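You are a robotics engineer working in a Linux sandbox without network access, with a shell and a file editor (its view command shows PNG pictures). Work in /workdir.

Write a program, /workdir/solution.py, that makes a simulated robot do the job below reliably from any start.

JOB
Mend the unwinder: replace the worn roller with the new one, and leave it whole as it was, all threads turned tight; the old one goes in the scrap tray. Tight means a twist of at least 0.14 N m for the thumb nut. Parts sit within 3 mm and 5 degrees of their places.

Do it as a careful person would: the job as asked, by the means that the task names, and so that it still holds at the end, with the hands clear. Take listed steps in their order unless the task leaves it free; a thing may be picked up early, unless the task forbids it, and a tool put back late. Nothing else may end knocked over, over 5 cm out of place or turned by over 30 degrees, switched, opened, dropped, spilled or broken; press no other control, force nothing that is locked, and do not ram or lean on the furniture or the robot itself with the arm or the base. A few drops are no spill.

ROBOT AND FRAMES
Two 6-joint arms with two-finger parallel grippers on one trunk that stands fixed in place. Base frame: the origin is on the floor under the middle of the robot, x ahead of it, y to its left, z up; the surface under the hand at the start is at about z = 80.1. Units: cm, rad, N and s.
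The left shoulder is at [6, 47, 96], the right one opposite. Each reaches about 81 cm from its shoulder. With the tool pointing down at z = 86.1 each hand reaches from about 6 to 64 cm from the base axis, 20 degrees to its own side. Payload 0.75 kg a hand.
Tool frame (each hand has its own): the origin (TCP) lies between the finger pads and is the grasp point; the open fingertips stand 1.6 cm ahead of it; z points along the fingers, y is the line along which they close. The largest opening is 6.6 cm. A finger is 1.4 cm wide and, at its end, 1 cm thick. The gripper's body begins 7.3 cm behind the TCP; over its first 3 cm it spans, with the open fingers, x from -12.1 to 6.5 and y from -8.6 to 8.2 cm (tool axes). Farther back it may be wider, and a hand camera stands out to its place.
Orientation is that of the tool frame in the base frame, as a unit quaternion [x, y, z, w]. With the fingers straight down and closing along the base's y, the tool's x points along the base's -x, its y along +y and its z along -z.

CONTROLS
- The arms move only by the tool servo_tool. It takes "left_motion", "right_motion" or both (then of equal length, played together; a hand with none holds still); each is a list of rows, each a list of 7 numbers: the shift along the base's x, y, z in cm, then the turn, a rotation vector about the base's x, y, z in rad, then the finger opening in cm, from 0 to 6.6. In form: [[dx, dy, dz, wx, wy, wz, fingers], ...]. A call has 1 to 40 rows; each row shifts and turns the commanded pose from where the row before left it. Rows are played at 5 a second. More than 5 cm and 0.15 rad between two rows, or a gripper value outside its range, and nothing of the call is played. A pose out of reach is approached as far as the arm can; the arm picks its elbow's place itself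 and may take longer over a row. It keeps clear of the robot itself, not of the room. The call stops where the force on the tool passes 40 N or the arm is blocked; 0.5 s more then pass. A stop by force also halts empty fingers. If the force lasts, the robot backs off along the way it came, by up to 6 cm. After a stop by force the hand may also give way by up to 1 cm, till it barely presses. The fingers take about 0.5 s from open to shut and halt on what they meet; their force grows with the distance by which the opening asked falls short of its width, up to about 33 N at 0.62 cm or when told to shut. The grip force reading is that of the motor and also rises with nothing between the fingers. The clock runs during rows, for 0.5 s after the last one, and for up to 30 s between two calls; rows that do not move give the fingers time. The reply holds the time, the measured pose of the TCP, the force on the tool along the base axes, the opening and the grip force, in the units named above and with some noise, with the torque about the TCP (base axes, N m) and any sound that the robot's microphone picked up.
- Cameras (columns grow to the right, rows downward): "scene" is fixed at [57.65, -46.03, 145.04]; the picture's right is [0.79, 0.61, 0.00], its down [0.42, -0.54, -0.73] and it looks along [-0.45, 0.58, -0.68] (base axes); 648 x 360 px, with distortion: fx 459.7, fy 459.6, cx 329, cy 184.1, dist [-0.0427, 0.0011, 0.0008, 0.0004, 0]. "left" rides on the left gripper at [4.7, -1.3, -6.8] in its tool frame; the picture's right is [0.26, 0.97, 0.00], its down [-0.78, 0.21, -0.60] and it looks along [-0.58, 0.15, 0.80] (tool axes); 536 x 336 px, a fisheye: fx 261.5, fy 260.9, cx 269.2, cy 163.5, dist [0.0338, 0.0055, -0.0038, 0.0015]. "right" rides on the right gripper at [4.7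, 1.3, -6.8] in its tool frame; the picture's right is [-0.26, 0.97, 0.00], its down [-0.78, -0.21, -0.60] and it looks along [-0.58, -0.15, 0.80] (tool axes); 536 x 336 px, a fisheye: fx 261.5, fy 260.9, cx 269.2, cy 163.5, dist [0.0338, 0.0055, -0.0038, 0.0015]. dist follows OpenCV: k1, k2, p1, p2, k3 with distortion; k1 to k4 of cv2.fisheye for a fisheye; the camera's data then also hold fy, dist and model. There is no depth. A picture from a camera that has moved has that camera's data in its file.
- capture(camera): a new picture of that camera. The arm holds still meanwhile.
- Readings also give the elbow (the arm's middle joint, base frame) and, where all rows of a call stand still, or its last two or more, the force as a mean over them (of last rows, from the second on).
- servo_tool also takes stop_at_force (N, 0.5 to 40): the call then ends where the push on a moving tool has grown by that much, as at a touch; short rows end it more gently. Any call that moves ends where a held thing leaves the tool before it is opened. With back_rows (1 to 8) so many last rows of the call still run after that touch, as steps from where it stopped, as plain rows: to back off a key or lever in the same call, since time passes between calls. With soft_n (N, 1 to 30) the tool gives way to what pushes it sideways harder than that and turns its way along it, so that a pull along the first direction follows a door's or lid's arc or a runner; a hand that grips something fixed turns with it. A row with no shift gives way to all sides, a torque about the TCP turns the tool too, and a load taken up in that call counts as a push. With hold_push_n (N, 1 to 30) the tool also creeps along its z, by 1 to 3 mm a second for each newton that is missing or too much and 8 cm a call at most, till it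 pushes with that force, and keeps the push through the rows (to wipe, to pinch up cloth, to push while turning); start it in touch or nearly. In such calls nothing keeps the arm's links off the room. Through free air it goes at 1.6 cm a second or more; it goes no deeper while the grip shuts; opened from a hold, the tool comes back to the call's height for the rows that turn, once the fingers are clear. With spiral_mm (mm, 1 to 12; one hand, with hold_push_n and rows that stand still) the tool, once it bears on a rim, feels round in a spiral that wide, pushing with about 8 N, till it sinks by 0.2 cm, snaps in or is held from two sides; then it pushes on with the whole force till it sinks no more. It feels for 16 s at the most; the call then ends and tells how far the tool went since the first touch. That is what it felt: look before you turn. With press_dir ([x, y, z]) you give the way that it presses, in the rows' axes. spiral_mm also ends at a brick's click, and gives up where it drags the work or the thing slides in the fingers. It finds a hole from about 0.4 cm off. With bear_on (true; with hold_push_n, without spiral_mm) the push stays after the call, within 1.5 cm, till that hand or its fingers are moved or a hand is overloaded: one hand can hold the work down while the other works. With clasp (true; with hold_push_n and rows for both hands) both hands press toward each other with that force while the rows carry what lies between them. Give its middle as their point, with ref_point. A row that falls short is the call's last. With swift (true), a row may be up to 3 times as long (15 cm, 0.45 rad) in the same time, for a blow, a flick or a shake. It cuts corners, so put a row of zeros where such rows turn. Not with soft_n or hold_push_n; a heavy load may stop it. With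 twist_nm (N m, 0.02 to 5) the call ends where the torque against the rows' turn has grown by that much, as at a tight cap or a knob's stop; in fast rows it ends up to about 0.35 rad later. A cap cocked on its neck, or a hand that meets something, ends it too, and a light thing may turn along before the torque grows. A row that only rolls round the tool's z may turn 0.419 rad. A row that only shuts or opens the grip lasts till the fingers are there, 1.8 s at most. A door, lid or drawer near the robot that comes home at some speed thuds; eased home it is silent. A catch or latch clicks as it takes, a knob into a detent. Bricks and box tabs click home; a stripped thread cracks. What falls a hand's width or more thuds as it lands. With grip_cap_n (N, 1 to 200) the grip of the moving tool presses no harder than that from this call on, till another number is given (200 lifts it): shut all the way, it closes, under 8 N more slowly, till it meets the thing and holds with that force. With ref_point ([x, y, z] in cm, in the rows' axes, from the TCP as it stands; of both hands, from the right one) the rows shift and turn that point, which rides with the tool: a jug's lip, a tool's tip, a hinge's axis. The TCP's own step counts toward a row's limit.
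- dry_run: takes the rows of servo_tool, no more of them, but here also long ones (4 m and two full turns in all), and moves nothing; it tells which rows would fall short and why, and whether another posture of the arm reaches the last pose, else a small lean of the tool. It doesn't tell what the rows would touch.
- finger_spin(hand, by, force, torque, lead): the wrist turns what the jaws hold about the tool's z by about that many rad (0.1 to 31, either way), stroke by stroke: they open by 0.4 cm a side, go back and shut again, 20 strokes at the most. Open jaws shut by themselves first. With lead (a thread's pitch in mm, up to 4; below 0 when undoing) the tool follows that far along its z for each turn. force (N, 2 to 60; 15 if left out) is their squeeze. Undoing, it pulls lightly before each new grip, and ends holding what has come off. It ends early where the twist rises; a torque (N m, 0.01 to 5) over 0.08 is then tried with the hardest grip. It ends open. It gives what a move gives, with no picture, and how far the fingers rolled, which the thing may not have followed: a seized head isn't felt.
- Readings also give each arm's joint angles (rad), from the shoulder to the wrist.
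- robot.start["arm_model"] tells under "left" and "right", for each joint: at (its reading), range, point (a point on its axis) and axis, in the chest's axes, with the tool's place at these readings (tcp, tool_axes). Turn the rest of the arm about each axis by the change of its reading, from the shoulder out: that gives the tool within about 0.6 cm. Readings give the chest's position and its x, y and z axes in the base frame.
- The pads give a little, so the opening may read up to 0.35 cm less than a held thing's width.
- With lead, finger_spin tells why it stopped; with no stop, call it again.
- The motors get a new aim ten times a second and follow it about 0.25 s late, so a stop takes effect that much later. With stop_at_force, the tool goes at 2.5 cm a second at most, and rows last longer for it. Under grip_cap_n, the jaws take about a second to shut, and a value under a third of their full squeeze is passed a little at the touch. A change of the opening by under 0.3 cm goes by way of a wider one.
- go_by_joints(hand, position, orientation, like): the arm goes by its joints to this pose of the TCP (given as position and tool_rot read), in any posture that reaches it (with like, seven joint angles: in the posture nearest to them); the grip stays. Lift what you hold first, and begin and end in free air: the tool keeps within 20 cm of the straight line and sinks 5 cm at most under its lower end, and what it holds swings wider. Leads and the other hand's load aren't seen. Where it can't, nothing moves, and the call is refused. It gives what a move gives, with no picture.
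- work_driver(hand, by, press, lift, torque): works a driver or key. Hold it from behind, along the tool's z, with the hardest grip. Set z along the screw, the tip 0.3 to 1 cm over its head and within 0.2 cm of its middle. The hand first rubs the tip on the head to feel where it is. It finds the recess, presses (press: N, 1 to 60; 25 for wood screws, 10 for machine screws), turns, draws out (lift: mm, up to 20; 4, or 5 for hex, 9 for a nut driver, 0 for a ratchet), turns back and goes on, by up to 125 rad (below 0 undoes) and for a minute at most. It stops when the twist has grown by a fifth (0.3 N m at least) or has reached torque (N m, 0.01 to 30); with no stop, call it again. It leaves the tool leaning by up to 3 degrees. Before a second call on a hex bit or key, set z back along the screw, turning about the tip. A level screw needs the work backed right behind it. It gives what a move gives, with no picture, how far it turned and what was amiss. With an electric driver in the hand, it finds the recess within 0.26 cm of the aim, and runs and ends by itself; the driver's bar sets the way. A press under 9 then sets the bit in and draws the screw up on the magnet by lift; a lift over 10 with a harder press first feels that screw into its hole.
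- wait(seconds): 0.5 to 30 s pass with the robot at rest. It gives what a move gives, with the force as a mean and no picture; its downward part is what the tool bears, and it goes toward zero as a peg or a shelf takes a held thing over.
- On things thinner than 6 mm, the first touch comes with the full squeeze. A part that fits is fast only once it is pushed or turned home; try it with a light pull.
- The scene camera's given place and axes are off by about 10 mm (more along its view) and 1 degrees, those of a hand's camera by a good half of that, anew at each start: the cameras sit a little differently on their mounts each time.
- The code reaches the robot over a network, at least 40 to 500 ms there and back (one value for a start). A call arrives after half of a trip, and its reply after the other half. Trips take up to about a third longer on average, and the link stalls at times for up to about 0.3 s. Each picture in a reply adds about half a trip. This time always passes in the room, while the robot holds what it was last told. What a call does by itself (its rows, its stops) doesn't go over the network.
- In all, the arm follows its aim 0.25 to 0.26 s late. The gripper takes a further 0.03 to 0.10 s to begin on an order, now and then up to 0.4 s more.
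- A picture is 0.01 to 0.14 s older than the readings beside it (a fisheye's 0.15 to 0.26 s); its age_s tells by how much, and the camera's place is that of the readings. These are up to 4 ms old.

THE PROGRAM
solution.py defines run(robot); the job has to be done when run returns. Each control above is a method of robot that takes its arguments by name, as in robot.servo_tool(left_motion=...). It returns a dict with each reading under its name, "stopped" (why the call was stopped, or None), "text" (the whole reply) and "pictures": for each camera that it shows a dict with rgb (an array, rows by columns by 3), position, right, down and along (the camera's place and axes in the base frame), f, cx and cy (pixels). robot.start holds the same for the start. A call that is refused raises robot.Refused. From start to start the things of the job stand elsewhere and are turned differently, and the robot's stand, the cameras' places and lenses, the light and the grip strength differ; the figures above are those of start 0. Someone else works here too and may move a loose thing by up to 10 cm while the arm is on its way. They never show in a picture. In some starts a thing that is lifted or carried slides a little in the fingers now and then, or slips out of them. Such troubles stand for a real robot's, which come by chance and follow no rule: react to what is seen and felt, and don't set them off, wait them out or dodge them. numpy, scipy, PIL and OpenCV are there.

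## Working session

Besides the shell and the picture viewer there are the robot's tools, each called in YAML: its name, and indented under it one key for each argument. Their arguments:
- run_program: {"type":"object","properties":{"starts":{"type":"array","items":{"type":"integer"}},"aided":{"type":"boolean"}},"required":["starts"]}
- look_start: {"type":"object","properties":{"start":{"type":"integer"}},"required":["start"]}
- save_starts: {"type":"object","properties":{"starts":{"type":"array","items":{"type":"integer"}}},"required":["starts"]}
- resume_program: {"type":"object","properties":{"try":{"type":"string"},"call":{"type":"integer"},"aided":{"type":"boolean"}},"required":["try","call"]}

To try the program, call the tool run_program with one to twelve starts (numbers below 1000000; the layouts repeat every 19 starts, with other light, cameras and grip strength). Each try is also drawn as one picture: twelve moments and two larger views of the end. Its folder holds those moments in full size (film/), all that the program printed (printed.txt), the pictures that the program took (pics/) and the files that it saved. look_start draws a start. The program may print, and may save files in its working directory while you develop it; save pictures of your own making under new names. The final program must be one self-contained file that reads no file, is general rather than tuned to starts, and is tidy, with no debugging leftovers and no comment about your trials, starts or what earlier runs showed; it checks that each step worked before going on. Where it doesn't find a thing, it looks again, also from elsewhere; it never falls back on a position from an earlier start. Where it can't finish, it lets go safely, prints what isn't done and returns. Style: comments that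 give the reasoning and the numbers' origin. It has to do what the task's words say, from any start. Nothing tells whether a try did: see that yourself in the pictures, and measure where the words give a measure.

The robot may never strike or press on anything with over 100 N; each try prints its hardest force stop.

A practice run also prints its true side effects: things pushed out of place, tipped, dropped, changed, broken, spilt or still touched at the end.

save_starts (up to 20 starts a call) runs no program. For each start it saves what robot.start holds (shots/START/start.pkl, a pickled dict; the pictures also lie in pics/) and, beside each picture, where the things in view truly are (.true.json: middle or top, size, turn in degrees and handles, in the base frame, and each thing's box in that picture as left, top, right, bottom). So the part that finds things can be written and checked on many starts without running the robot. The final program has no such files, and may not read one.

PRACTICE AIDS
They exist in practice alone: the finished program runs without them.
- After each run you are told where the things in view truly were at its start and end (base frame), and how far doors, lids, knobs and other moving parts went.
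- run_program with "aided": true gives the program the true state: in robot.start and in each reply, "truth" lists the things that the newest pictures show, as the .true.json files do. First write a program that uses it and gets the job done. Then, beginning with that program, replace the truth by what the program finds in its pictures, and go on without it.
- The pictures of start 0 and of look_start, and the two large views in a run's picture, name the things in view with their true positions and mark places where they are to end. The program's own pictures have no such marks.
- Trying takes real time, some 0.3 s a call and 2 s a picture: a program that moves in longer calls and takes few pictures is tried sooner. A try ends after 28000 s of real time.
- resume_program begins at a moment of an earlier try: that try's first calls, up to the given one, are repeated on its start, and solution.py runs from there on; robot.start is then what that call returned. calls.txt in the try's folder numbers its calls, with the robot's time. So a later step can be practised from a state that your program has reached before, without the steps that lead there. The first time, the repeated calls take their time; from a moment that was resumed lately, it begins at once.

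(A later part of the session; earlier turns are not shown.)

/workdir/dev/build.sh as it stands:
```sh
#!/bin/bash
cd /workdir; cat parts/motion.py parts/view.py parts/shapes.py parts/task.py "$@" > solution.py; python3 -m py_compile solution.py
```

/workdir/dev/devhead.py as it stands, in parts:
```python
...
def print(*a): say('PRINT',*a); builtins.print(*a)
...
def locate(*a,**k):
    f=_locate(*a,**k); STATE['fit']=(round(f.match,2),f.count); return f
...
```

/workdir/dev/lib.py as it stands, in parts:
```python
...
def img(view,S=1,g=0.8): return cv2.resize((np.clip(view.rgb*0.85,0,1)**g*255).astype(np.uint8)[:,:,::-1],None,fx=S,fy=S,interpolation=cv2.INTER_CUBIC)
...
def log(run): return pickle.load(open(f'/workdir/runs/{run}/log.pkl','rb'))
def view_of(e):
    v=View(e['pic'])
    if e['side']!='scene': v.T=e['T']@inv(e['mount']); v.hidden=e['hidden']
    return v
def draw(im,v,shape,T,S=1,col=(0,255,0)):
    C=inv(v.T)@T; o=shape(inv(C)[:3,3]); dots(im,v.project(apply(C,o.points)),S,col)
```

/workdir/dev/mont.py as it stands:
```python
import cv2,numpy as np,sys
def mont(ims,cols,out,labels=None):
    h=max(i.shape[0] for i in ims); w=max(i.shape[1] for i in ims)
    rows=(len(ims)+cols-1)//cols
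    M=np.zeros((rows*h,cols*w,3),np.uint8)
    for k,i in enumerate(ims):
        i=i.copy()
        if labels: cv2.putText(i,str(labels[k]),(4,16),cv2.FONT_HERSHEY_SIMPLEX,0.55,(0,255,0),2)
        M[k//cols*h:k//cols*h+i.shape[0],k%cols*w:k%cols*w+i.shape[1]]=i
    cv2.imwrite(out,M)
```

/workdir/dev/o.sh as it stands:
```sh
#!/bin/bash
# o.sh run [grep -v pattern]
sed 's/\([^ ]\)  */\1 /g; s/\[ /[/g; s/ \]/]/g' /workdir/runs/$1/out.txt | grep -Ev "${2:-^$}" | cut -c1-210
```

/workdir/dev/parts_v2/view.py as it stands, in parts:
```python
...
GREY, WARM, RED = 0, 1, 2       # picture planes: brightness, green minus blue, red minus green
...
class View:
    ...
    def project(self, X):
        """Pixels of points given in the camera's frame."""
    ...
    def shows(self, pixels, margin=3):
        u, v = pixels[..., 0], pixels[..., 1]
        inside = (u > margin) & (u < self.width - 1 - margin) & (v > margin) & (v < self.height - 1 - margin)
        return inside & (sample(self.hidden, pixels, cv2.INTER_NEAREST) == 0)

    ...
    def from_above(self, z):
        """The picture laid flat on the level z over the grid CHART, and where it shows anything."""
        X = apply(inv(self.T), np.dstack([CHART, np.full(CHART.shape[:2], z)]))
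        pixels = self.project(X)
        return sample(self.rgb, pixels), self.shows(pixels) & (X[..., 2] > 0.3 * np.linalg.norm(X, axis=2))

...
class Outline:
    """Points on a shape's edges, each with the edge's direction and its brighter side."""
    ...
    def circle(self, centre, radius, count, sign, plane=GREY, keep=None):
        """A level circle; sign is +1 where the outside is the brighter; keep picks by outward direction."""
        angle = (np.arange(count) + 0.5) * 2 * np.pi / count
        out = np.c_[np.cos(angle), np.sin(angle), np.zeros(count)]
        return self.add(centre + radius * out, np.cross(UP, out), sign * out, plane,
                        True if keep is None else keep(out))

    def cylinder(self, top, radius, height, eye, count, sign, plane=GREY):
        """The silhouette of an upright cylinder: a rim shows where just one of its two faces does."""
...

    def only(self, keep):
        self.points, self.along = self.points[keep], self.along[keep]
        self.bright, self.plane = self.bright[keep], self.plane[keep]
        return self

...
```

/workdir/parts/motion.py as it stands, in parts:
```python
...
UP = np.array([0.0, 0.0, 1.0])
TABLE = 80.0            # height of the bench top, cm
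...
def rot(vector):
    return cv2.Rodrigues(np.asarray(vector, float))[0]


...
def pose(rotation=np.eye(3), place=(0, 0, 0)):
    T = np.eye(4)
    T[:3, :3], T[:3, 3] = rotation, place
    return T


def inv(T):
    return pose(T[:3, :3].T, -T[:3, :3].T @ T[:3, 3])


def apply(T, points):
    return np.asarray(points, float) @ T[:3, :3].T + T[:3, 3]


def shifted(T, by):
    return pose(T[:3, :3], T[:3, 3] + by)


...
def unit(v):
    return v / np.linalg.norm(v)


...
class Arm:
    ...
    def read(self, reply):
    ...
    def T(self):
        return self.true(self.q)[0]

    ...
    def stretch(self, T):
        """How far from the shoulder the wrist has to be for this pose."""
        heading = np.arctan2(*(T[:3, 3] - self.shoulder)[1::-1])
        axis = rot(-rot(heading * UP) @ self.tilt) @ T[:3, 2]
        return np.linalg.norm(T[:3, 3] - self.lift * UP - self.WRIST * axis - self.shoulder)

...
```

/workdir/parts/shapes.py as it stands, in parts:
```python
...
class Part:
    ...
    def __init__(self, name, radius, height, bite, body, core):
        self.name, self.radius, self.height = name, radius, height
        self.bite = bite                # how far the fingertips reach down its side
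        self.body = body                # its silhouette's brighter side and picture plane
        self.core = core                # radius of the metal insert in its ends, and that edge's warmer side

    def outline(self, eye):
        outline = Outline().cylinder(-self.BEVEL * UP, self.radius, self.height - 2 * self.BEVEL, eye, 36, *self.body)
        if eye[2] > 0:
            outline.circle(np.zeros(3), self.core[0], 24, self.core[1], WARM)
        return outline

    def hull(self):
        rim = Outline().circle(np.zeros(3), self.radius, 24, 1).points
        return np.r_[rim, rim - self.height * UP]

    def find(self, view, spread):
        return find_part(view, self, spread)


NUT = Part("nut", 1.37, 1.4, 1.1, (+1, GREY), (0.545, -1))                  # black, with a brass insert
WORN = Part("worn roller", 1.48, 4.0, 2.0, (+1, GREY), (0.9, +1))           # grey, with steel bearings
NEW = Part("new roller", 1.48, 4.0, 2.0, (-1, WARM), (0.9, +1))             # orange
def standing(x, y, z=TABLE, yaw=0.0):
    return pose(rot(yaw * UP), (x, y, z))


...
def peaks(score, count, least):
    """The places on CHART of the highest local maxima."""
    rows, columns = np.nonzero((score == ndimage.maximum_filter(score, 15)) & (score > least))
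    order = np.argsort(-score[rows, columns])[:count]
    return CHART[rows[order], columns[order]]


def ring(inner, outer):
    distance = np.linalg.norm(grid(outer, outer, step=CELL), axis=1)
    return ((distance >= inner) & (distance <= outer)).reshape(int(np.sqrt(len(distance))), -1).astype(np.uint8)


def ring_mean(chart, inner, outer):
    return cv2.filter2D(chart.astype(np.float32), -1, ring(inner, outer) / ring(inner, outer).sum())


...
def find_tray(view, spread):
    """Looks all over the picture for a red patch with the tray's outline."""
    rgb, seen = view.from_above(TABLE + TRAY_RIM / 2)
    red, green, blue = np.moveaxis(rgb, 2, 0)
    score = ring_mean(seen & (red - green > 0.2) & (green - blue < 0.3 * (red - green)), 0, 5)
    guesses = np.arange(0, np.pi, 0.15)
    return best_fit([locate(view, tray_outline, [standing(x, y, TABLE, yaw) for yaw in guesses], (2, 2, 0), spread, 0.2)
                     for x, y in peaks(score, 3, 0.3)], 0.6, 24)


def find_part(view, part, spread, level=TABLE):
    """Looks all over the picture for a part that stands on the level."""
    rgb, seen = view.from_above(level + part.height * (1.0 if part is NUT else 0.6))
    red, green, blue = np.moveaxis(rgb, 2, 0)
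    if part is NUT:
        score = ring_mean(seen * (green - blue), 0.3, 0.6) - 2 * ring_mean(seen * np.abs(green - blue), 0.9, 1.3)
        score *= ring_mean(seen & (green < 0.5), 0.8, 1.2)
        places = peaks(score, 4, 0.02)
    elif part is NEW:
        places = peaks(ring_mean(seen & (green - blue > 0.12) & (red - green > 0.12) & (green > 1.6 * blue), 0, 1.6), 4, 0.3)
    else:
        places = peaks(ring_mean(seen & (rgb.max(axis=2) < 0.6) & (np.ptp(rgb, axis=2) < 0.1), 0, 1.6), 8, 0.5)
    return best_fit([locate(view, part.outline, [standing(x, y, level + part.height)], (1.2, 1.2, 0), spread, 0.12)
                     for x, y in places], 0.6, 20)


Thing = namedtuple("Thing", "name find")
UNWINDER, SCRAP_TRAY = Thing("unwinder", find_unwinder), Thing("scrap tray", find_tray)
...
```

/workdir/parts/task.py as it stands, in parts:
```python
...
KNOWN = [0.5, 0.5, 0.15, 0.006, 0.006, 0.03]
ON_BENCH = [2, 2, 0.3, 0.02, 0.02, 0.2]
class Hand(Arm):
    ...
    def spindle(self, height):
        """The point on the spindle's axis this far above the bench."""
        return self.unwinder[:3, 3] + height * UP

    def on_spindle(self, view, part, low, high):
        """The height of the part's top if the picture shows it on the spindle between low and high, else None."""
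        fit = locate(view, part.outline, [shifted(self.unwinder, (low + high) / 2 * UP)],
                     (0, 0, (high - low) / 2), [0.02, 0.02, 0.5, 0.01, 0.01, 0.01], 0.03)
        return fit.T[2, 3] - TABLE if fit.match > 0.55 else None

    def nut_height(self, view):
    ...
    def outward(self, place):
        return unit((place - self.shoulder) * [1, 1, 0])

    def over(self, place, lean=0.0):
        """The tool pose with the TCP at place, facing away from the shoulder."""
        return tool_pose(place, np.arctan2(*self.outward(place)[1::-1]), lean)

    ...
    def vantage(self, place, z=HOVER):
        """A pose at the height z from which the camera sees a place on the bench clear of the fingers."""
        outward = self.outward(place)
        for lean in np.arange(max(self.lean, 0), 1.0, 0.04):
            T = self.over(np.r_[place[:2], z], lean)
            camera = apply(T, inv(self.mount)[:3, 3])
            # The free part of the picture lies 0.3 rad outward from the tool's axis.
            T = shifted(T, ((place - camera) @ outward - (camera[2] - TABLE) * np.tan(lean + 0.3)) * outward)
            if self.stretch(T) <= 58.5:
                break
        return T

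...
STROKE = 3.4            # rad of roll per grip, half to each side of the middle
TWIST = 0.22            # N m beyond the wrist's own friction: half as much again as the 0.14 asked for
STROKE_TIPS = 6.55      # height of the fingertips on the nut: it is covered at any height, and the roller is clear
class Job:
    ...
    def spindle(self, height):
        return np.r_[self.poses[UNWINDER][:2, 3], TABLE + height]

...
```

```bash
cd /workdir; dev/o.sh 019_start2 'on_spindle nut 7|> visit' | awk '/^ *sight/{if(!($0~/foot/)){n++; if(n%4)next}} {print}' | cut -c1-170
```

```text
> nut_off n 0 t 0
 sight 4 n 12 r (0.98, 118) [44.51 -3.28] tilt [4. -0.3] lift 0.09 tcp [0.01 -0.13 9.86] st 59.9 
 sight 8 n 51 r (0.98, 104) [44.49 -3.27] tilt [4.1 -0.5] lift 0.24 tcp [0.03 -0. 8.6] st 59.6 
  on_spindle nut 8.06 (0.73, 66) ([44.2, -3.4, 87.3], 51.0, 0)
  on_spindle nut 8.12 (0.73, 66) ([44.1, -3.4, 87.4], 80.0, 0)
 > free_spot n 90 t 149.3
   bare 12 (array([40.8, -9.8, 80.]), np.float64(2.720294101747089))
  sight 13 n 97 l (0.98, 162) [43.6 -3.53] tilt [-3.3 -0.3] lift 0.07 tcp [-0.28 7.62 17.04] st 58.4 
   bare 14 (array([42.4, 14.4, 80.]), np.float64(5.5))
  free 14 l [-1.2 17.93 0.]
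 > pull_off nut 8.116559139376918 [42.4 14.4 81.4] n 100 t 172.7
  sight 18 n 110 l (0.92, 102) [44.07 -3.61] tilt [-4.1 -0.6] lift 0.03 tcp [-0.23 0.29 8.45] st 58.0 
  grip nut 2.64
  look 19 grasp [-0.27 0.01 0.53] lean 0.307 fit (0.9, 49) true ([44.1, -3.4, 87.4], 80.0, 0)
 > put_down [42.4 14.4 80.] n 113 t 189.1
  look 20 grasp [-0.26 0.01 0.52] lean 0.3 fit (1.0, 49) true ([42.4, 15.0, 82.0], 93.0, 1)
> worn_to_tray n 120 t 208.3
 > spot scrap tray n 120 t 208.3
  spotted 22 r [46.9 -17.44 80.61] ([46.7, -16.8, 81.2], 78.0, 0)
  filled 22 0.0
  on_spindle worn roller 6.12 (0.82, 78) ([44.0, -3.3, 84.0], -91.0, 0)
 > pull_off worn roller 6.0 [46.9 -17.44 84.4] n 128 t 224.8
  sight 26 n 138 r (0.84, 107) [44.16 -3.27] tilt [3.6 -0.4] lift 0.33 tcp [-0.04 -0. 5.7] st 57.6 
  grip worn roller 2.86
  look 28 grasp [-0.08 -0. -0.4] lean 0.074 fit (0.81, 58) true ([44.0, -3.3, 84.0], -91.0, 0)
 > spot scrap tray n 142 t 242.4
  look 29 grasp [-0.14 -0.01 -0.27] lean 0.081 fit (0.97, 58) true ([44.2, -19.1, 92.6], -104.0, 1)
  spotted 29 r [46.94 -17.23 80.07] ([46.7, -16.8, 81.2], 78.0, 0)
 > put_down [46.94 -17.23 80.4] n 145 t 247.4
  look 30 grasp [-0.1 -0.01 -0.35] lean 0.073 fit (0.74, 58) true ([46.7, -17.4, 83.7], -105.0, 1)
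 > spot scrap tray n 152 t 264.3
  spotted 31 r [47.18 -17.22 80.75] ([47.0, -16.6, 81.2], 78.0, 0)
  filled 31 0.206
> new_on n 155 t 267.3
  on_spindle new roller None (0.03, 78) ([38.3, -13.7, 82.0], 30.0, 0)
 > pick_up new roller [44.3 -3.45 91.35] n 158 t 272.4
  > spot new roller n 158 t 272.4
   spotted 34 r [38.92 -14.23 83.97] ([38.3, -13.7, 82.0], 30.0, 0)
     ** moved new roller [38.3, -13.7, 82.0] -> [39.1, -10.9, 82.0] tilt 0 call 165
PRINT the new roller isn't where it was; trying again
> new_on n 168 t 294.1
  on_spindle new roller None (0.04, 78) ([39.1, -10.9, 82.0], 30.0, 0)
 > pick_up new roller [44.3 -3.46 91.35] n 171 t 298.3
  > spot new roller n 171 t 298.3
   spotted 37 r [39.91 -11.24 84.07] ([39.1, -10.9, 82.0], 30.0, 0)
  grip new roller 2.84
  look 40 grasp [-0.03 -0.02 -0.48] lean 0.088 fit (1.0, 57) true ([39.1, -10.8, 82.0], 30.0, 0)
 > put_on 6.0 n 184 t 319.3
  look 41 grasp [-0.05 -0.02 -0.44] lean 0.091 fit (1.0, 58) true ([44.0, -3.5, 91.0], 34.0, 1)
  sight 41 n 187 r (0.96, 78) [44.16 -3.39] tilt [3.6 -0.2] lift 0.3 tcp [0.15 0.01 12.48] st 58.7 foot [0.17 -0. 8.92]
  look 42 grasp [-0.05 -0.03 -0.44] lean 0.09 fit (1.0, 58) true ([43.9, -3.5, 89.8], 33.0, 1)
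  sight 42 n 189 r (0.99, 83) [44.15 -3.4] tilt [3.5 -0.3] lift 0.32 tcp [0.01 0.02 11.32] st 58.2 foot [0.04 0.01 7.76]
  look 43 grasp [-0.05 -0.03 -0.45] lean 0.089 fit (1.0, 58) true ([43.9, -3.4, 87.2], 33.0, 1)
  sight 43 n 191 r (0.99, 91) [44.13 -3.34] tilt [3.3 -0.3] lift 0.29 tcp [0.01 0.03 8.62] st 57.5 foot [0.04 0.04 5.07]
  sight 44 n 198 r (0.96, 131) [44.29 -3.5] tilt [3.4 -0.3] lift 0.4 tcp [-1.15 -0.95 12.71] st 57.3 
  on_spindle new roller 6.08 (0.97, 78) ([44.0, -3.3, 84.0], 33.0, 0)
> nut_on n 198 t 343.4
  on_spindle nut None (0.26, 66) ([42.5, 14.8, 80.7], 94.0, 0)
 > pick_up nut [44.32 -3.47 88.75] n 201 t 346.2
  > spot nut n 201 t 346.2
   spotted 46 l [42.42 14.51 81.37] ([42.5, 14.8, 80.7], 94.0, 0)
  grip nut 2.66
  look 49 grasp [-0.09 0. 0.55] lean 0.328 fit (1.0, 50) true ([42.5, 14.8, 80.7], 94.0, 0)
 > put_on 8.1 n 213 t 373.6
  look 50 grasp [-0.11 0.01 0.59] lean 0.323 fit (0.98, 50) true ([44.1, -3.2, 89.6], 81.0, 1)
  sight 50 n 216 l (0.96, 100) [43.96 -3.51] tilt [-4. -0.7] lift -0.04 tcp [-0.01 0.26 10.77] st 58.5 foot [0.18 0.03 8.85]
  look 51 grasp [-0.11 0.01 0.58] lean 0.322 fit (1.0, 50) true ([43.9, -3.3, 88.6], 81.0, 1)
  sight 51 n 222 l (0.94, 101) [44. -3.52] tilt [-4.3 -0.7] lift 0.02 tcp [-0.2 0.22 9.79] st 58.2 foot [-0.02 -0.01 7.88]
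  look 52 grasp [-0.14 0.03 0.64] lean 0.308 fit (0.88, 50) true ([43.9, -3.3, 87.4], 82.0, 0)
  sight 52 n 224 l (0.91, 100) [43.92 -3.57] tilt [-4.2 -0.7] lift 0.02 tcp [-0.14 0.2 8.56] st 57.9 foot [0.1 -0.07 6.6]
 > run_down n 231 t 407.5
   on_spindle nut 8.23 (0.77, 66) ([43.9, -3.3, 87.4], 82.0, 0)
  sight 55 n 234 r (0.98, 120) [44.21 -3.36] tilt [3.7 -0.4] lift 0.3 tcp [-0.02 -0.04 9.76] st 59.6 
   on_spindle nut None (0.53, 66) ([43.9, -3.3, 87.4], 82.0, 0)
PRINT the nut isn't on the stud; trying again
> nut_on n 236 t 414.1
  on_spindle nut 8.18 (0.79, 66) ([43.9, -3.3, 87.4], 82.0, 0)
 > run_down n 242 t 419.7
   on_spindle nut 8.15 (0.83, 66) ([43.9, -3.3, 87.4], 82.0, 0)
  sight 59 n 245 r (0.98, 119) [44.2 -3.32] tilt [3.8 -0.7] lift 0.28 tcp [0.03 -0.05 9.74] st 59.8 
   on_spindle nut 8.11 (0.76, 66) ([43.9, -3.3, 87.4], 82.0, 0)
   on_spindle nut 8.1 (0.73, 66) ([43.9, -3.3, 87.4], 82.0, 0)
   on_spindle nut 8.04 (0.74, 66) ([43.9, -3.3, 87.3], 54.0, 0)
  sight 63 n 274 r (0.96, 105) [44.18 -3.3] tilt [4.1 -0.8] lift 0.25 tcp [-0.03 0.02 8.2] st 59.5 
 > tighten n 299 t 546.4
   twist -0.001 roll 0.22 ([43.9, -3.3, 86.8], -82.0, 0)
   twist 0.182 roll -1.23 ([43.9, -3.4, 86.8], -107.0, 0)
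   twist 0.18 roll -1.12 ([43.9, -3.4, 86.8], -108.0, 0)
   twist 0.236 roll -1.0 ([43.9, -3.4, 86.8], -113.0, 0)
  sight 67 n 326 r (0.85, 102) [44.1 -3.34] tilt [4.1 -0.6] lift 0.27 tcp [0.06 0.04 8.11] st 59.4 
PRINT Done: the new roller is on, the nut is tight and the worn roller is in the tray.
END 329 589.1 {'thumb nut': ([43.9, -3.4, 86.8], -113.0, 0), 'new roller': ([43.9, -3.3, 84.0], 32.0, 0), 'worn roller': ([47.0, -17.2, 82.4], -105.0, 0), 'scrap tray': (
```

```bash
cd /workdir && export OMP_NUM_THREADS=1; dev/o.sh 019_start31 'on_spindle nut 7|> visit|^ *sight' | cut -c1-150 | sed -n 8,60p; for s in 14 38; do dev/o.sh 019_start$s | grep -E 'twist|\*\*|!!|free|bare|foot|look .* 8[78]\.'| cut -c1-170; done; cat > dev/see.py <<'E'
import sys
exec(open('/workdir/dev/lib.py').read())
run=sys.argv[1]; L=log(run); ims=[]; idx=[int(a) for a in sys.argv[2:]]
for i in idx:
    e=L[i]; v=view_of(e); im=img(v)
    if e['side']!='scene': im[cv2.morphologyEx(v.hidden,cv2.MORPH_GRADIENT,np.ones((2,2)))>0]=(255,128,0)
    ims.append(im)
mont(ims,2 if len(ims)<5 else 3,'/workdir/view/a.png',idx)
E
```

```text
 > pull_off nut 8.023669605598315 [42.4 24.8 81.4] n 100 t 172.9
  grip nut 2.7
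  look 18 grasp [0.1 -0. 0.48] lean -0.006 fit (0.84, 50) true ([44.1, 6.7, 87.4], 106.0, 0)
 > put_down [42.4 24.8 80.] n 114 t 191.6
  look 19 grasp [0.07 0. 0.53] lean 0.003 fit (1.0, 50) true ([42.4, 24.7, 82.3], 120.0, 1)
> worn_to_tray n 121 t 211.4
 > spot scrap tray n 121 t 211.4
  spotted 21 l [44.74 -5.97 80.16] ([44.9, -6.1, 81.2], -47.0, 0)
  filled 21 0.0
  on_spindle worn roller 5.93 (0.99, 78) ([44.1, 6.7, 84.0], -90.0, 0)
 > pull_off worn roller 6.0 [44.74 -5.97 84.4] n 129 t 228.8
  grip worn roller 2.83
  look 27 grasp [-0.36 0.01 -0.37] lean 0.423 fit (0.88, 60) true ([44.1, 6.6, 84.0], -90.0, 0)
 > spot scrap tray n 141 t 244.9
  look 28 grasp [-0.37 0.01 -0.35] lean 0.414 fit (0.8, 60) true ([39.0, 1.6, 92.8], -97.0, 0)
  look 30 grasp [-0.37 0.01 -0.35] lean 0.414 fit (0.29, 62) true ([37.3, 2.2, 92.8], -99.0, 1)
  look 31 grasp [-0.38 0.01 -0.35] lean 0.411 fit (0.83, 60) true ([26.5, 25.8, 108.3], -89.0, 1)
  look 32 grasp [-0.39 0.01 -0.31] lean 0.419 fit (0.98, 60) true ([17.1, 36.1, 108.5], -89.0, 1)
  look 33 grasp [-0.36 0.01 -0.37] lean 0.411 fit (0.77, 60) true ([34.3, 17.2, 108.3], -89.0, 1)
  look 34 grasp [-0.39 0.02 -0.33] lean 0.418 fit (0.92, 60) true ([38.8, 1.1, 92.8], -98.0, 1)
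PRINT the scrap tray wasn't found; trying again
> free_spot n 162 t 288.8
 look 35 grasp [-0.38 0.02 -0.35] lean 0.413 fit (0.95, 60) true ([23.8, 31.8, 108.3], -84.0, 1)
  bare 35 (array([51.8, 27.8, 80.]), np.float64(5.5))
 free 35 l [7.49 20.75 0.]
> put_down [51.8 27.8 80.] n 165 t 297.0
 look 36 grasp [-0.35 0.01 -0.4] lean 0.414 fit (0.9, 60) true ([51.5, 27.3, 83.4], -68.0, 0)
> worn_to_tray n 172 t 318.3
 > spot scrap tray n 172 t 318.3
  spotted 37 l [44.84 -5.83 80.14] ([44.9, -6.1, 81.2], -47.0, 0)
  filled 37 0.0
  on_spindle worn roller None (0.13, 78) ([51.8, 27.3, 82.0], -68.0, 0)
 > pick_up worn roller [44.84 -5.83 84.4] n 178 t 330.1
  > spot worn roller n 178 t 330.1
PRINT the worn roller wasn't found; trying again
> worn_to_tray n 206 t 398.1
 > spot scrap tray n 206 t 398.1
  spotted 48 r [44.84 -6.82 80.76] ([44.9, -6.1, 81.2], -47.0, 0)
  filled 48 0.0
  on_spindle worn roller None (0.28, 78) ([51.8, 27.3, 82.0], -68.0, 0)
 > pick_up worn roller [44.84 -6.82 84.4] n 215 t 413.3
  > spot worn roller n 215 t 413.3
PRINT the worn roller wasn't found; trying again
> worn_to_tray n 244 t 489.3
 > spot scrap tray n 244 t 489.3
  spotted 58 r [44.95 -6.83 80.52] ([44.9, -6.1, 81.2], -47.0, 0)
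  filled 58 0.0
  on_spindle worn roller None (0.17, 78) ([51.8, 27.3, 82.0], -68.0, 0)
 > pick_up worn roller [44.95 -6.83 84.4] n 250 t 499.5
  > spot worn roller n 250 t 499.5
PRINT Giving up, as the worn roller wasn't found. Not done: putting the worn roller in the scrap tray; fitting the new roller; doing the thumb nut up 
END 280 579.5 {'thumb nut': ([42.5, 24.6, 80.7], 120.0, 0), 'new roller': ([57.8, 11.2, 82.0], -165.0, 0), 'worn roller': ([51.8, 27.3, 82.0], -68.0, 
 > free_spot n 87 t 187.1
   bare 14 (array([36.2, 29.4, 80.]), np.float64(5.5))
  free 14 l [-2.87 17.79 0.]
  look 19 grasp [-0.05 0. 0.63] lean -0.008 fit (0.94, 50) true ([39.3, 11.5, 87.4], 103.0, 1)
  sight 38 n 172 l (0.93, 135) [39. 11.62] tilt [2.7 0.9] lift -0.08 tcp [-0.12 -0.08 12.58] st 50.7 foot [-0.13 -0.05 8.43]
  sight 39 n 177 l (0.93, 135) [39.04 11.6] tilt [2.7 0.8] lift -0.08 tcp [0.03 -0.08 11.81] st 50.9 foot [0.03 -0.03 7.55]
  sight 40 n 179 l (0.96, 135) [39.08 11.61] tilt [2.6 0.9] lift -0.09 tcp [0.01 -0.04 9.11] st 50.0 foot [0.03 -0.02 4.75]
  sight 47 n 205 l (0.85, 138) [39.04 11.59] tilt [2.7 0.8] lift -0.07 tcp [-0.1 0.01 10.74] st 50.3 foot [-0.08 -0.01 8.85]
  look 48 grasp [0.01 0.01 0.48] lean -0.013 fit (0.96, 50) true ([39.2, 11.6, 88.4], 104.0, 1)
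  sight 48 n 207 l (0.94, 139) [39.05 11.63] tilt [2.7 0.8] lift -0.1 tcp [-0.03 -0. 9.55] st 50.4 foot [-0.04 0.03 7.66]
  look 49 grasp [0.02 0.01 0.47] lean -0.022 fit (0.94, 50) true ([39.2, 11.6, 87.4], 104.0, 0)
  sight 49 n 209 l (0.85, 137) [39.07 11.61] tilt [2.6 0.9] lift -0.09 tcp [0.04 -0.03 8.48] st 50.0 foot [0.04 -0.01 6.61]
   twist 0.042 roll 0.23 ([39.2, 11.6, 86.8], -38.0, 0)
   twist 0.015 roll 0.24 ([39.2, 11.6, 86.8], 125.0, 0)
   twist 0.307 roll -0.4 ([39.2, 11.6, 86.8], 51.0, 0)
 > free_spot n 86 t 179.5
   bare 12 (array([38.4, -11.8, 80.]), np.float64(5.5))
  free 12 r [9.02 -8.25 0.]
  look 17 grasp [-0.12 -0.02 0.59] lean -0.016 fit (0.78, 50) true ([29.3, -3.3, 87.4], 78.0, 0)
  sight 37 n 174 l (0.9, 109) [29.49 -3.21] tilt [-2.6 -1.4] lift 0.2 tcp [-0.1 -0.14 12.56] st 58.6 foot [-0.07 -0.14 9.02]
  sight 38 n 180 l (0.93, 110) [29.47 -3.21] tilt [-2.7 -1.4] lift 0.19 tcp [-0.02 0.05 11.23] st 58.1 foot [0.04 0.05 7.69]
  sight 39 n 182 l (0.93, 110) [29.46 -3.19] tilt [-2.9 -1.3] lift 0.19 tcp [-0.02 -0.08 8.23] st 57.5 foot [0.03 -0.07 4.69]
  sight 46 n 209 r (0.9, 101) [29.39 -3.58] tilt [0.2 0.3] lift 0.14 tcp [0.04 0.11 10.8] st 51.3 foot [0.04 0.07 8.96]
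  look 47 grasp [0.04 -0.02 0.44] lean 0.01 fit (0.92, 50) true ([29.2, -3.4, 88.6], 78.0, 0)
  sight 47 n 213 r (0.92, 103) [29.38 -3.57] tilt [0.2 0.3] lift 0.17 tcp [0.05 0.06 9.69] st 51.0 foot [0.05 0.01 7.85]
  look 48 grasp [0. -0.03 0.48] lean 0.016 fit (0.9, 50) true ([29.2, -3.3, 87.4], 78.0, 0)
  sight 48 n 215 r (0.91, 103) [29.37 -3.61] tilt [0.2 0.4] lift 0.18 tcp [0.05 0.13 8.48] st 50.6 foot [0.09 0.11 6.6]
     !! call 276 stopped: stopped in row 4 (right hand): the torque grew by the amount asked; the commanded pose is now the measured one
   twist 0.064 roll 0.2 ([29.2, -3.3, 86.8], 89.0, 0)
   twist 0.326 roll -1.36 ([29.2, -3.3, 86.8], 76.0, 0)
```

```bash
cd /workdir && export OMP_NUM_THREADS=1; python3 dev/see.py 019_start31 28 30 31 35 39 41
```

```text
(no output)
```

View /workdir/view/a.png

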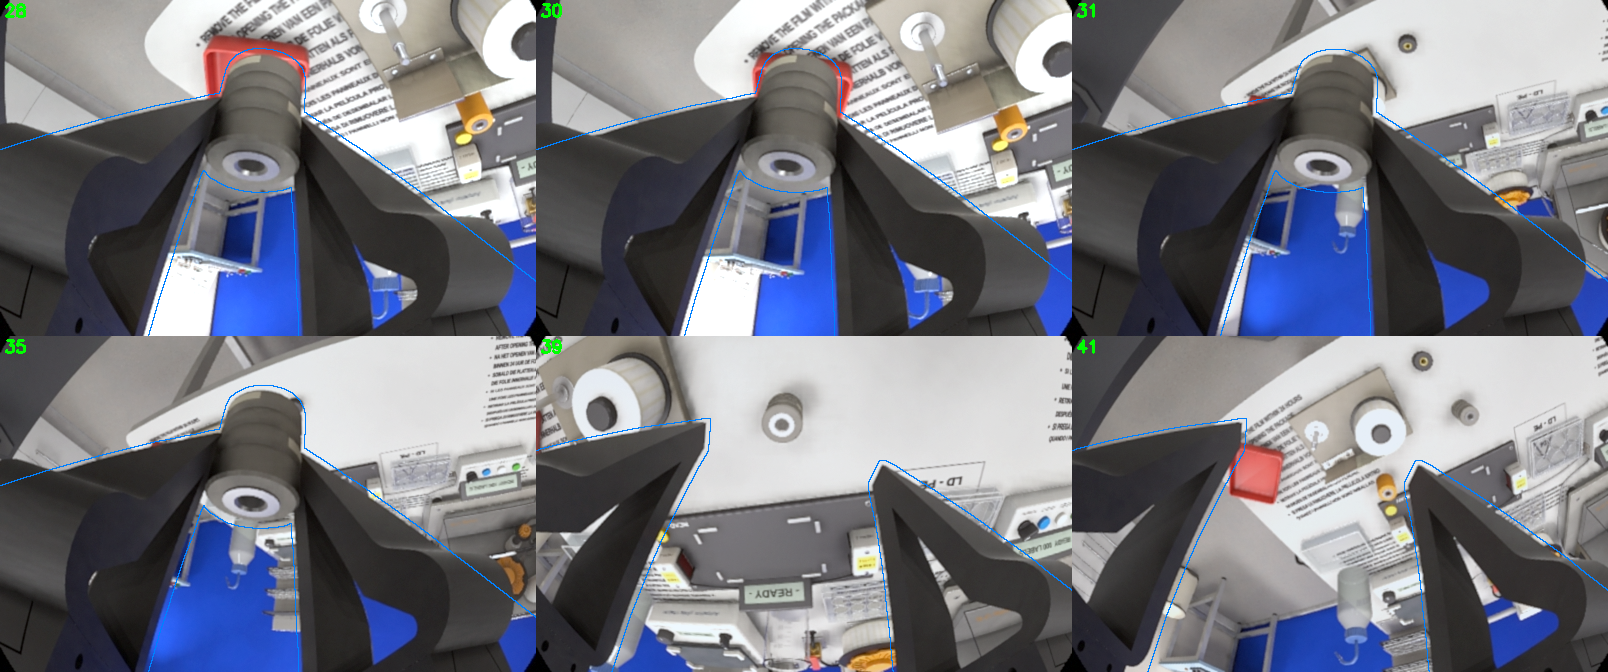

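```bash
cd /workdir && export OMP_NUM_THREADS=1; grep -h on_spindle runs/019*/out.txt runs/01[67]*/out.txt | sed -E 's/ +/ /g' | awk '{k=$2; v=($2=="nut")?$3:$4; m=($2=="nut")?$4:$5; gsub(/[(,]/,"",m); a[k (v=="None"?"-no":"-yes")]=a[k (v=="None"?"-no":"-yes")] " " m} END{for(k in a) print k, a[k]}' | while read k rest; do echo $k $(echo $rest | tr ' ' '\n' | sort -n | tr '\n' ' '); done
python3 - <<'E'
exec(open('dev/lib.py').read())
ims=[]
for run,i in (('019_start2',55),('019_start2',8),('019_start2',63),('019_start14',55),('019_start38',54),('019_start2',49)):
    e=log(run)[i]; v=view_of(e); S=3; im=img(v,S)
    if e['held']: T=e['T']@e['grasp']
    else:
        f=locate(v,unwinder_outline,[e['unw']],(.6,.6,0),KNOWN)
        f=locate(v,NUT.outline,[f.T@pose(place=7.8*UP)],(0,0,.6),[0.02, 0.02, 0.5, 0.01, 0.01, 0.01],.03); T=f.T; print(f.match)
    draw(im,v,NUT.outline,T,S); c=(v.project(apply(inv(v.T),T[:3,3]))*S).astype(int)
    ims.append(im[max(c[1]-220,0):c[1]+150,c[0]-200:c[0]+200])
mont(ims,3,'view/a.png')
E
```

```text
nut-no 0.11 0.12 0.26 0.26 0.53
worn-yes 0.71 0.71 0.82 0.86 0.99
nut-yes 0.61 0.62 0.62 0.64 0.65 0.65 0.67 0.68 0.68 0.68 0.7 0.7 0.7 0.7 0.7 0.71 0.71 0.71 0.71 0.71 0.71 0.71 0.73 0.73 0.73 0.73 0.73 0.73 0.73 0.73 0.73 0.73 0.74 0.74 0.74 0.74 0.74 0.76 0.76 0.76 0.76 0.76 0.76 0.77 0.77 0.77 0.77 0.77 0.77 0.77 0.77 0.77 0.79 0.79 0.79 0.79 0.79 0.8 0.8 0.82 0.82 0.83 0.83 0.83 0.83 0.83 0.83 0.83 0.85 0.85 0.85 0.85 0.85 0.85 0.85 0.86 0.86 0.86 0.86 0.86 0.86 0.86 0.88 0.88 0.88 0.89 0.91 0.91 0.91 0.91 0.92 0.92 0.94 0.94
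new-no 0.03 0.04 0.05 0.09
worn-no 0.13 0.17 0.28
new-yes 0.97 1.0 1.0 1.0
0.5606060606060606
0.696969696969697
0.6666666666666666
0.9090909090909091
0.8181818181818182
```

View /workdir/view/a.png

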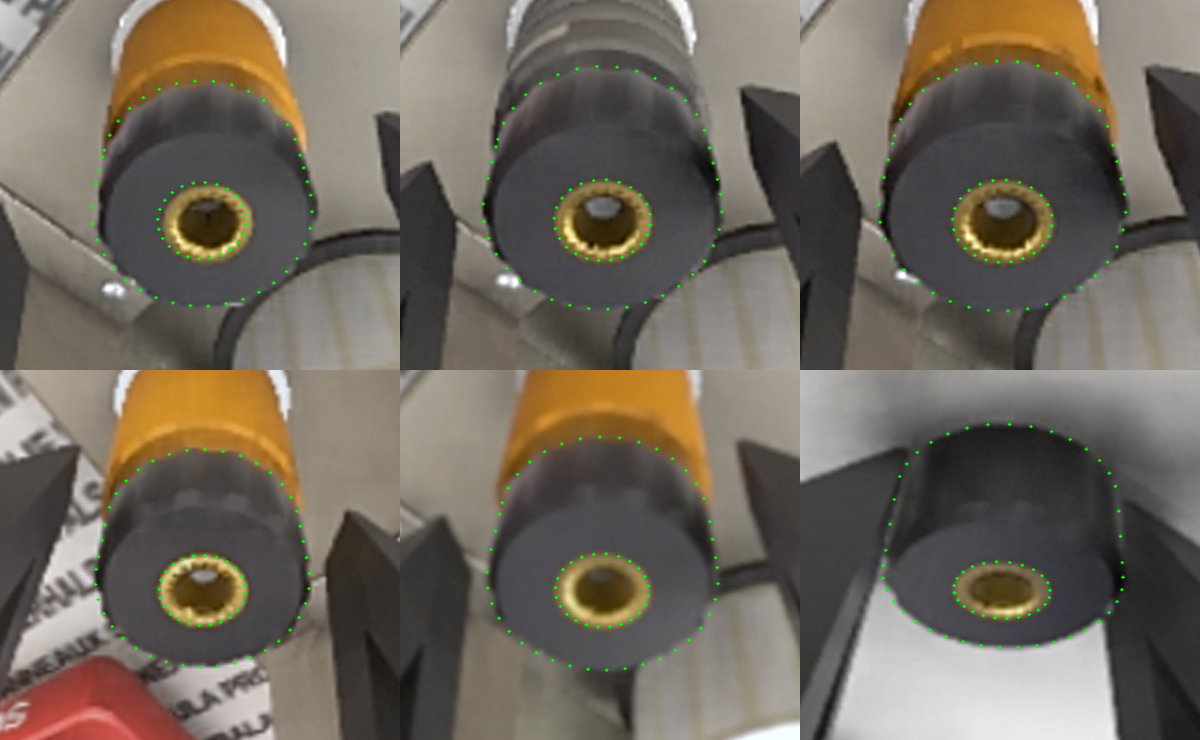

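```bash
cd /workdir && python3 - <<'E'
p='parts/task.py'; s=open(p).read()
s=s.replace('''        fit = locate(view, part.outline, [shifted(self.unwinder, (low + high) / 2 * UP)],
                     (0, 0, (high - low) / 2), [0.02, 0.02, 0.5, 0.01, 0.01, 0.01], 0.03)
        return fit.T[2, 3] - TABLE if fit.match > 0.55 else None
''','''        # Across the line of sight it may have some play; along it, a shift can't be told from a change of height.
        top = self.spindle((low + high) / 2)
        guess = standing(*top, np.arctan2(*(top - view.T[:3, 3])[1::-1]))
        fit = locate(view, part.outline, [guess], (0, 0, (high - low) / 2), [0.02, 0.1, 0.5, 0.01, 0.01, 0.01], 0.03)
        return fit.T[2, 3] - TABLE if fit.match > 0.48 else None
''')
a=s.index("        outward = self.outward(place)\n        for lean in"); b=s.index("            if self.stretch(T) <= 58.5:")
s=s[:a]+'''        # The free part of the picture, as a direction in the tool's axes; past a load it is on the camera's side.
        free = [-0.17, 0.3 * np.sign(self.shoulder[1]), 1] if self.held else [-0.3, 0.1 * np.sign(self.shoulder[1]), 1]
        for lean in np.arange(max(self.lean, 0), 1.0, 0.04):
            T = self.over(np.r_[place[:2], z], lean)
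            camera, ray = apply(T, inv(self.mount)[:3, 3]), T[:3, :3] @ free
            T = shifted(T, (place - camera - ray * (TABLE - camera[2]) / ray[2]) * [1, 1, 0])
'''+s[b:]
s=s.replace("TWIST = 0.22            # N m beyond the wrist's own friction: half as much again as the 0.14 asked for",
"TWIST = 0.27            # N m beyond the wrist's own friction: about twice the 0.14 asked for")
open(p,'w').write(s)

p='parts/view.py'; s=open(p).read()
s=s.replace('''    def only(self, keep):''','''    def moved(self, T):
        self.points, self.along, self.bright = apply(T, self.points), self.along @ T[:3, :3].T, self.bright @ T[:3, :3].T
        return self

    def only(self, keep):''')
open(p,'w').write(s)

p='parts/shapes.py'; s=open(p).read()
a=s.index("    def outline(self, eye):"); b=s.index("    def hull(self):")
s=s[:a]+'''        # Its pose when it lies along x on the origin.
        self.lying = pose(rot([0, np.pi / 2, 0]), (height / 2, 0, radius))

    def outline(self, eye):
        outline = Outline().cylinder(-self.BEVEL * UP, self.radius, self.height - 2 * self.BEVEL, eye, 36, *self.body)
        for end, way in ((np.zeros(3), 1), (-self.height * UP, -1)):
            if way * unit(eye - end)[2] > 0.25:
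                outline.circle(end, self.core[0], 24, self.core[1], WARM)
        return outline

    def lying_outline(self, eye):
        return self.outline(apply(inv(self.lying), eye)).moved(self.lying)

'''+s[b:]
s=s.replace("that edge's warmer side\n\n        # Its pose","that edge's warmer side\n        # Its pose")
a=s.index("def find_part("); b=s.index("Thing = namedtuple")
s=s[:a]+'''def find_part(view, part, spread):
    """Looks all over the picture for a part that stands or lies on the bench."""
    rgb, seen = view.from_above(TABLE + part.height * (1.0 if part is NUT else 0.5))
    red, green, blue = np.moveaxis(rgb, 2, 0)
    if part is NEW:
        places = peaks(ring_mean(seen & (green - blue > 0.12) & (red - green > 0.12) & (green > 1.6 * blue), 0, 1.6), 4, 0.3)
    else:
        # A patch without colour that is darker than the bench round it, the print being wiped out.
        white = cv2.morphologyEx(np.where(seen, np.minimum(rgb.max(axis=2), 1), 0.7), cv2.MORPH_CLOSE, ring(0, 0.5))
        places = peaks(ring_mean(white, 2.6, 3.4) - ring_mean(white + ~seen, 0, 1.4), 6, 0.08)
    if part is NUT:
        brass = ring_mean(seen * (green - blue), 0.3, 0.6) - 2 * ring_mean(seen * np.abs(green - blue), 0.9, 1.3)
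        places = np.r_[places, peaks(brass * ring_mean(seen & (green < 0.5), 0.8, 1.2), 3, 0.02)]
    fits = []
    for x, y in places:
        fits.append(locate(view, part.outline, [standing(x, y, TABLE + part.height)], (1.4, 1.4, 0), spread, 0.1))
        fits.append(locate(view, part.lying_outline, [standing(x, y, TABLE, yaw) for yaw in np.arange(0, np.pi, 0.26)],
                           (1.0, 1.0, 0), spread, 0.1))
        fits[-1].T = fits[-1].T @ part.lying
    return best_fit(fits, 0.7, 30)


'''+s[b:]
s=s.replace("for yaw in guesses], (2, 2, 0), spread, 0.2)","for yaw in guesses], (3, 3, 0), spread, 0.2)")
open(p,'w').write(s)
E
cat > dev/evalparts.py <<'E'
import sys
exec(open('/workdir/dev/lib.py').read())
_bf=best_fit; ALL=[]
def best_fit(fits,m,c):
    ALL[:]=fits; return _bf(fits,m,c)
for run in sys.argv[1:]:
    for i,e in enumerate(log(run)):
        if e['side']!='scene' and (e['held'] or e['T'][2,3]<93.5): continue
        v=view_of(e); out=[]
        for part,name in ((NUT,'thumb nut'),(WORN,'worn roller'),(NEW,'new roller')):
            t=e['truth'].get(name)
            if not t: continue
            c=np.array(t['centre']); bench=c[2]<82.2
            X=apply(inv(v.T),c); px=v.project(X); vis=bool(v.shows(px[None],12)[0])
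            t0=time.time(); f=part.find(v,ON_BENCH); dt=time.time()-t0
            cen=lambda f: apply(f.T,-part.height/2*UP)
            tol=3.5 if e['side']=='scene' else 2
            good=[a for a in ALL if np.linalg.norm((cen(a)-c)[:2])<tol and abs(abs(a.T[2,2])-abs(np.cos(np.radians(t['tilt']))))<.5 and bench]
            bad=[a for a in ALL if a not in good and a.count>=30]
            g=max([a.match for a in good],default=0); b=max(bad,key=lambda a:a.match,default=None)
            flag='FALSE' if f and f not in good else 'MISS' if bench and vis and not f else ''
            if flag or (b and b.match>.62) or (bench and vis and g<.8): out.append(f"{name[:4]} {flag} true {g:.2f} other {b.match if b else 0:.2f} {'lie' if b and abs(b.T[2,2])<.5 else 'up'} {cen(b)[:2].round() if b else ''} ({c[:2].round()},{c[2]})")
        if out: print(run[-7:],i,e['side'][0],' | '.join(out))
E
export OMP_NUM_THREADS=1; time python3 dev/evalparts.py 019_start31 019_start2 019_start14 019_start38
```

```text
start31 0 s thum FALSE true 0.00 other 0.86 lie [39.  9.] ([44.  7.],86.8) | worn FALSE true 0.00 other 0.85 lie [41.  8.] ([44.  7.],84.0)
start31 1 l thum FALSE true 0.00 other 0.79 lie [46.  5.] ([44.  7.],86.8) | worn  true 0.00 other 0.67 lie [66. 13.] ([44.  7.],84.0)
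start31 13 l thum FALSE true 0.00 other 0.76 lie [46.  5.] ([44.  7.],87.4)
start31 20 s thum  true 1.00 other 0.75 lie [62. 10.] ([42. 25.],80.7) | worn FALSE true 0.00 other 0.87 up [41.  8.] ([44.  7.],84.0)
start31 21 l thum FALSE true 0.00 other 0.74 lie [51. 13.] ([42. 25.],80.7)
start31 29 s thum  true 1.00 other 0.72 lie [62. 10.] ([42. 25.],80.7)
start31 37 l thum FALSE true 0.00 other 0.79 lie [51. 13.] ([42. 25.],80.7)
start31 39 l thum  true 0.00 other 0.69 lie [70. 11.] ([42. 25.],80.7)
start31 40 s thum  true 1.00 other 0.72 lie [62. 10.] ([42. 25.],80.7) | worn  true 1.00 other 0.80 lie [50. 29.] ([52. 27.],82.0)
start31 41 l thum  true 1.00 other 0.64 up [49. 14.] ([42. 25.],80.7) | worn  true 0.86 other 0.67 lie [65. 10.] ([52. 27.],82.0)
start31 42 r thum  true 1.00 other 0.69 lie [71.  6.] ([42. 25.],80.7) | worn FALSE true 0.00 other 0.78 lie [51. 25.] ([52. 27.],82.0) | new  FALSE true 0.00 other 0.83 up [57.  9.] ([58. 11.],82.0)
start31 43 l thum  true 1.00 other 0.81 lie [32. 11.] ([42. 25.],80.7)
start31 44 r thum FALSE true 0.00 other 1.00 up [43. 22.] ([42. 25.],80.7) | worn MISS true 0.00 other 0.67 lie [68. 26.] ([52. 27.],82.0) | new  FALSE true 0.00 other 0.76 up [57.  8.] ([58. 11.],82.0)
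start31 45 l thum  true 0.00 other 0.64 lie [50. 11.] ([42. 25.],80.7) | worn  true 0.94 other 0.69 lie [52.  6.] ([52. 27.],82.0)
start31 46 r thum  true 0.98 other 0.62 lie [51. 25.] ([42. 25.],80.7) | worn MISS true 0.58 other 0.61 lie [51. 25.] ([52. 27.],82.0) | new  FALSE true 0.00 other 0.83 up [57.  9.] ([58. 11.],82.0)
start31 47 r worn  true 0.79 other 0.61 lie [51. 25.] ([52. 27.],82.0) | new  FALSE true 0.00 other 0.86 up [57.  9.] ([58. 11.],82.0)
start31 50 l thum  true 0.00 other 0.69 lie [70. 11.] ([42. 25.],80.7)
start31 51 s thum  true 1.00 other 0.72 lie [62. 10.] ([42. 25.],80.7) | worn  true 1.00 other 0.76 lie [50. 29.] ([52. 27.],82.0)
start31 52 l thum  true 1.00 other 0.64 lie [51. 10.] ([42. 25.],80.7) | worn  true 0.87 other 0.85 lie [51.  7.] ([52. 27.],82.0)
start31 53 r thum FALSE true 0.00 other 1.00 up [44. 23.] ([42. 25.],80.7) | worn FALSE true 0.00 other 0.71 up [53. 25.] ([52. 27.],82.0) | new  FALSE true 0.00 other 0.86 up [59.  9.] ([58. 11.],82.0)
start31 54 l thum  true 1.00 other 0.68 lie [32. 13.] ([42. 25.],80.7)
start31 55 r thum FALSE true 0.00 other 1.00 up [44. 22.] ([42. 25.],80.7) | worn MISS true 0.00 other 0.69 lie [53. 24.] ([52. 27.],82.0) | new  FALSE true 0.00 other 0.85 up [59.  9.] ([58. 11.],82.0)
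start31 56 l thum  true 0.00 other 0.69 lie [50. 11.] ([42. 25.],80.7)
start31 57 r thum  true 1.00 other 0.74 lie [43. 22.] ([42. 25.],80.7) | worn FALSE true 0.00 other 0.76 up [53. 25.] ([52. 27.],82.0) | new  FALSE true 0.00 other 0.91 up [58.  9.] ([58. 11.],82.0)
start31 58 r thum FALSE true 0.00 other 0.83 lie [73.  6.] ([42. 25.],80.7) | worn FALSE true 0.00 other 0.81 lie [71. 31.] ([52. 27.],82.0)
start31 60 l thum  true 0.00 other 0.64 lie [70. 11.] ([42. 25.],80.7) | worn  true 1.00 other 0.67 lie [72. 30.] ([52. 27.],82.0)
start31 61 s thum  true 1.00 other 0.72 lie [62. 10.] ([42. 25.],80.7) | worn  true 1.00 other 0.74 lie [50. 29.] ([52. 27.],82.0)
start31 62 l thum  true 1.00 other 0.74 lie [51. 10.] ([42. 25.],80.7) | worn  true 0.79 other 0.56 lie [52. 27.] ([52. 27.],82.0)
start31 63 r thum FALSE true 0.00 other 1.00 up [44. 23.] ([42. 25.],80.7) | worn FALSE true 0.00 other 0.71 up [53. 25.] ([52. 27.],82.0) | new  FALSE true 0.00 other 0.87 up [59.  9.] ([58. 11.],82.0)
start31 64 l thum  true 1.00 other 0.64 up [51. 12.] ([42. 25.],80.7)
start31 65 r thum FALSE true 0.00 other 1.00 up [44. 22.] ([42. 25.],80.7) | worn MISS true 0.00 other 0.61 lie [52. 24.] ([52. 27.],82.0) | new  FALSE true 0.00 other 0.83 up [59.  8.] ([58. 11.],82.0)
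start31 66 l thum  true 0.00 other 0.69 lie [50. 11.] ([42. 25.],80.7) | worn  true 0.96 other 0.65 lie [52.  6.] ([52. 27.],82.0)
start31 67 r thum  true 1.00 other 0.65 up [51. 18.] ([42. 25.],80.7) | worn FALSE true 0.00 other 0.77 up [53. 25.] ([52. 27.],82.0) | new  FALSE true 0.00 other 0.90 up [58.  9.] ([58. 11.],82.0)
_start2 0 s thum FALSE true 0.00 other 0.85 up [40. -9.] ([44. -3.],86.8)
_start2 1 r thum FALSE true 0.00 other 0.76 lie [53.  1.] ([44. -3.],86.8)
_start2 12 r thum FALSE true 0.00 other 0.79 lie [54.  2.] ([44. -3.],87.4)
_start2 13 l thum FALSE true 0.00 other 0.76 lie [69. -0.] ([44. -3.],87.4) | worn  true 0.00 other 0.63 lie [45. -5.] ([44. -3.],84.0) | new   true 0.78 other 0.56 lie [ 38. -12.] ([ 38. -14.],82.0)
_start2 14 l thum FALSE true 0.00 other 0.81 lie [45. -5.] ([44. -3.],87.4) | worn  true 0.00 other 0.69 lie [60. -1.] ([44. -3.],84.0)
_start2 21 s worn FALSE true 0.00 other 0.83 up [41. -5.] ([44. -3.],84.0)
_start2 22 r thum FALSE true 0.00 other 0.81 lie [72. 21.] ([42. 15.],80.7) | worn  true 0.00 other 0.69 lie [73. 20.] ([44. -3.],84.0)
_start2 31 r thum FALSE true 0.00 other 0.86 lie [71. 20.] ([42. 15.],80.7) | worn  true 0.00 other 0.65 lie [72. 19.] ([ 47. -17.],82.4)
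_start2 33 s thum FALSE true 0.00 other 0.74 lie [ 46. -17.] ([42. 15.],80.7) | worn FALSE true 0.00 other 0.76 lie [ 45. -10.] ([ 47. -17.],82.4)
_start2 34 r thum FALSE true 0.00 other 1.00 up [45. 14.] ([42. 15.],80.7) | worn FALSE true 0.00 other 0.83 lie [73. 19.] ([ 47. -17.],82.4)
_start2 37 r thum  true 0.00 other 0.70 lie [66. -3.] ([42. 15.],80.7) | worn FALSE true 0.00 other 0.70 lie [73. 19.] ([ 47. -17.],82.4)
_start2 46 l worn  true 0.00 other 0.65 lie [45.  8.] ([ 47. -17.],82.4)
start14 0 s thum FALSE true 0.00 other 0.80 up [59. 13.] ([39. 12.],86.8) | worn FALSE true 0.00 other 0.78 lie [42.  9.] ([39. 12.],84.0)
start14 1 l thum  true 0.00 other 0.67 lie [44. 16.] ([39. 12.],86.8)
start14 2 l thum FALSE true 0.00 other 0.79 lie [56. 14.] ([39. 12.],86.8)
start14 14 l thum FALSE true 0.00 other 0.83 lie [63. 16.] ([39. 12.],87.4)
start14 21 s thum  true 1.00 other 0.74 lie [40. 28.] ([36. 29.],80.7)
start14 22 l thum FALSE true 0.00 other 0.83 lie [67. 14.] ([36. 29.],80.7) | worn FALSE true 0.00 other 0.71 lie [71. 11.] ([39. 12.],84.0)
start14 31 l thum  true 0.00 other 0.64 lie [47.  2.] ([36. 29.],80.7) | worn  true 0.00 other 0.64 lie [72. 14.] ([48.  1.],82.4)
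start14 33 s thum  true 1.00 other 0.83 lie [48.  1.] ([36. 29.],80.7) | worn FALSE true 0.00 other 0.74 lie [44. 32.] ([48.  1.],82.4) | new   true 1.00 other 0.63 lie [36. -2.] ([35.  0.],82.0)
start14 34 l thum  true 0.00 other 0.65 lie [34.  0.] ([36. 29.],80.7) | worn FALSE true 0.00 other 0.72 lie [66. 13.] ([48.  1.],82.4)
start14 43 l thum  true 1.00 other 0.71 lie [35. 29.] ([36. 29.],80.7) | worn  true 0.00 other 0.65 lie [45. 16.] ([48.  1.],82.4)
start38 0 s thum FALSE true 0.00 other 0.74 lie [24. -2.] ([29. -3.],86.8)
start38 1 r thum FALSE true 0.00 other 0.81 lie [36.  3.] ([29. -3.],86.8)
start38 12 r thum FALSE true 0.00 other 0.83 lie [19. -9.] ([29. -3.],87.4)
start38 19 s thum  true 1.00 other 0.83 lie [ 38. -12.] ([ 38. -12.],80.7) | worn FALSE true 0.00 other 0.94 up [27. -3.] ([29. -3.],84.0)
start38 20 r thum  true 0.92 other 0.83 lie [ 19. -14.] ([ 38. -12.],80.7) | worn FALSE true 0.00 other 0.76 lie [ 38. -13.] ([29. -3.],84.0)
start38 29 r worn FALSE true 0.00 other 0.72 lie [ 38. -11.] ([ 27. -14.],82.4)
start38 31 s thum  true 1.00 other 0.83 lie [ 38. -12.] ([ 38. -12.],80.7)
start38 32 l worn  true 0.00 other 0.63 lie [ 37. -11.] ([ 27. -14.],82.4)
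start38 33 l thum FALSE true 0.00 other 0.71 lie [ 28. -14.] ([ 38. -12.],80.7)
start38 42 r thum  true 0.91 other 0.71 lie [ 38. -12.] ([ 38. -12.],80.7) | worn  true 0.00 other 0.65 lie [57. -2.] ([ 27. -14.],82.4) | new   true 0.00 other 0.68 up [29. -3.] ([29. -3.],84.0)
real	1m42.187s
user	1m41.212s
sys	0m0.840s
```

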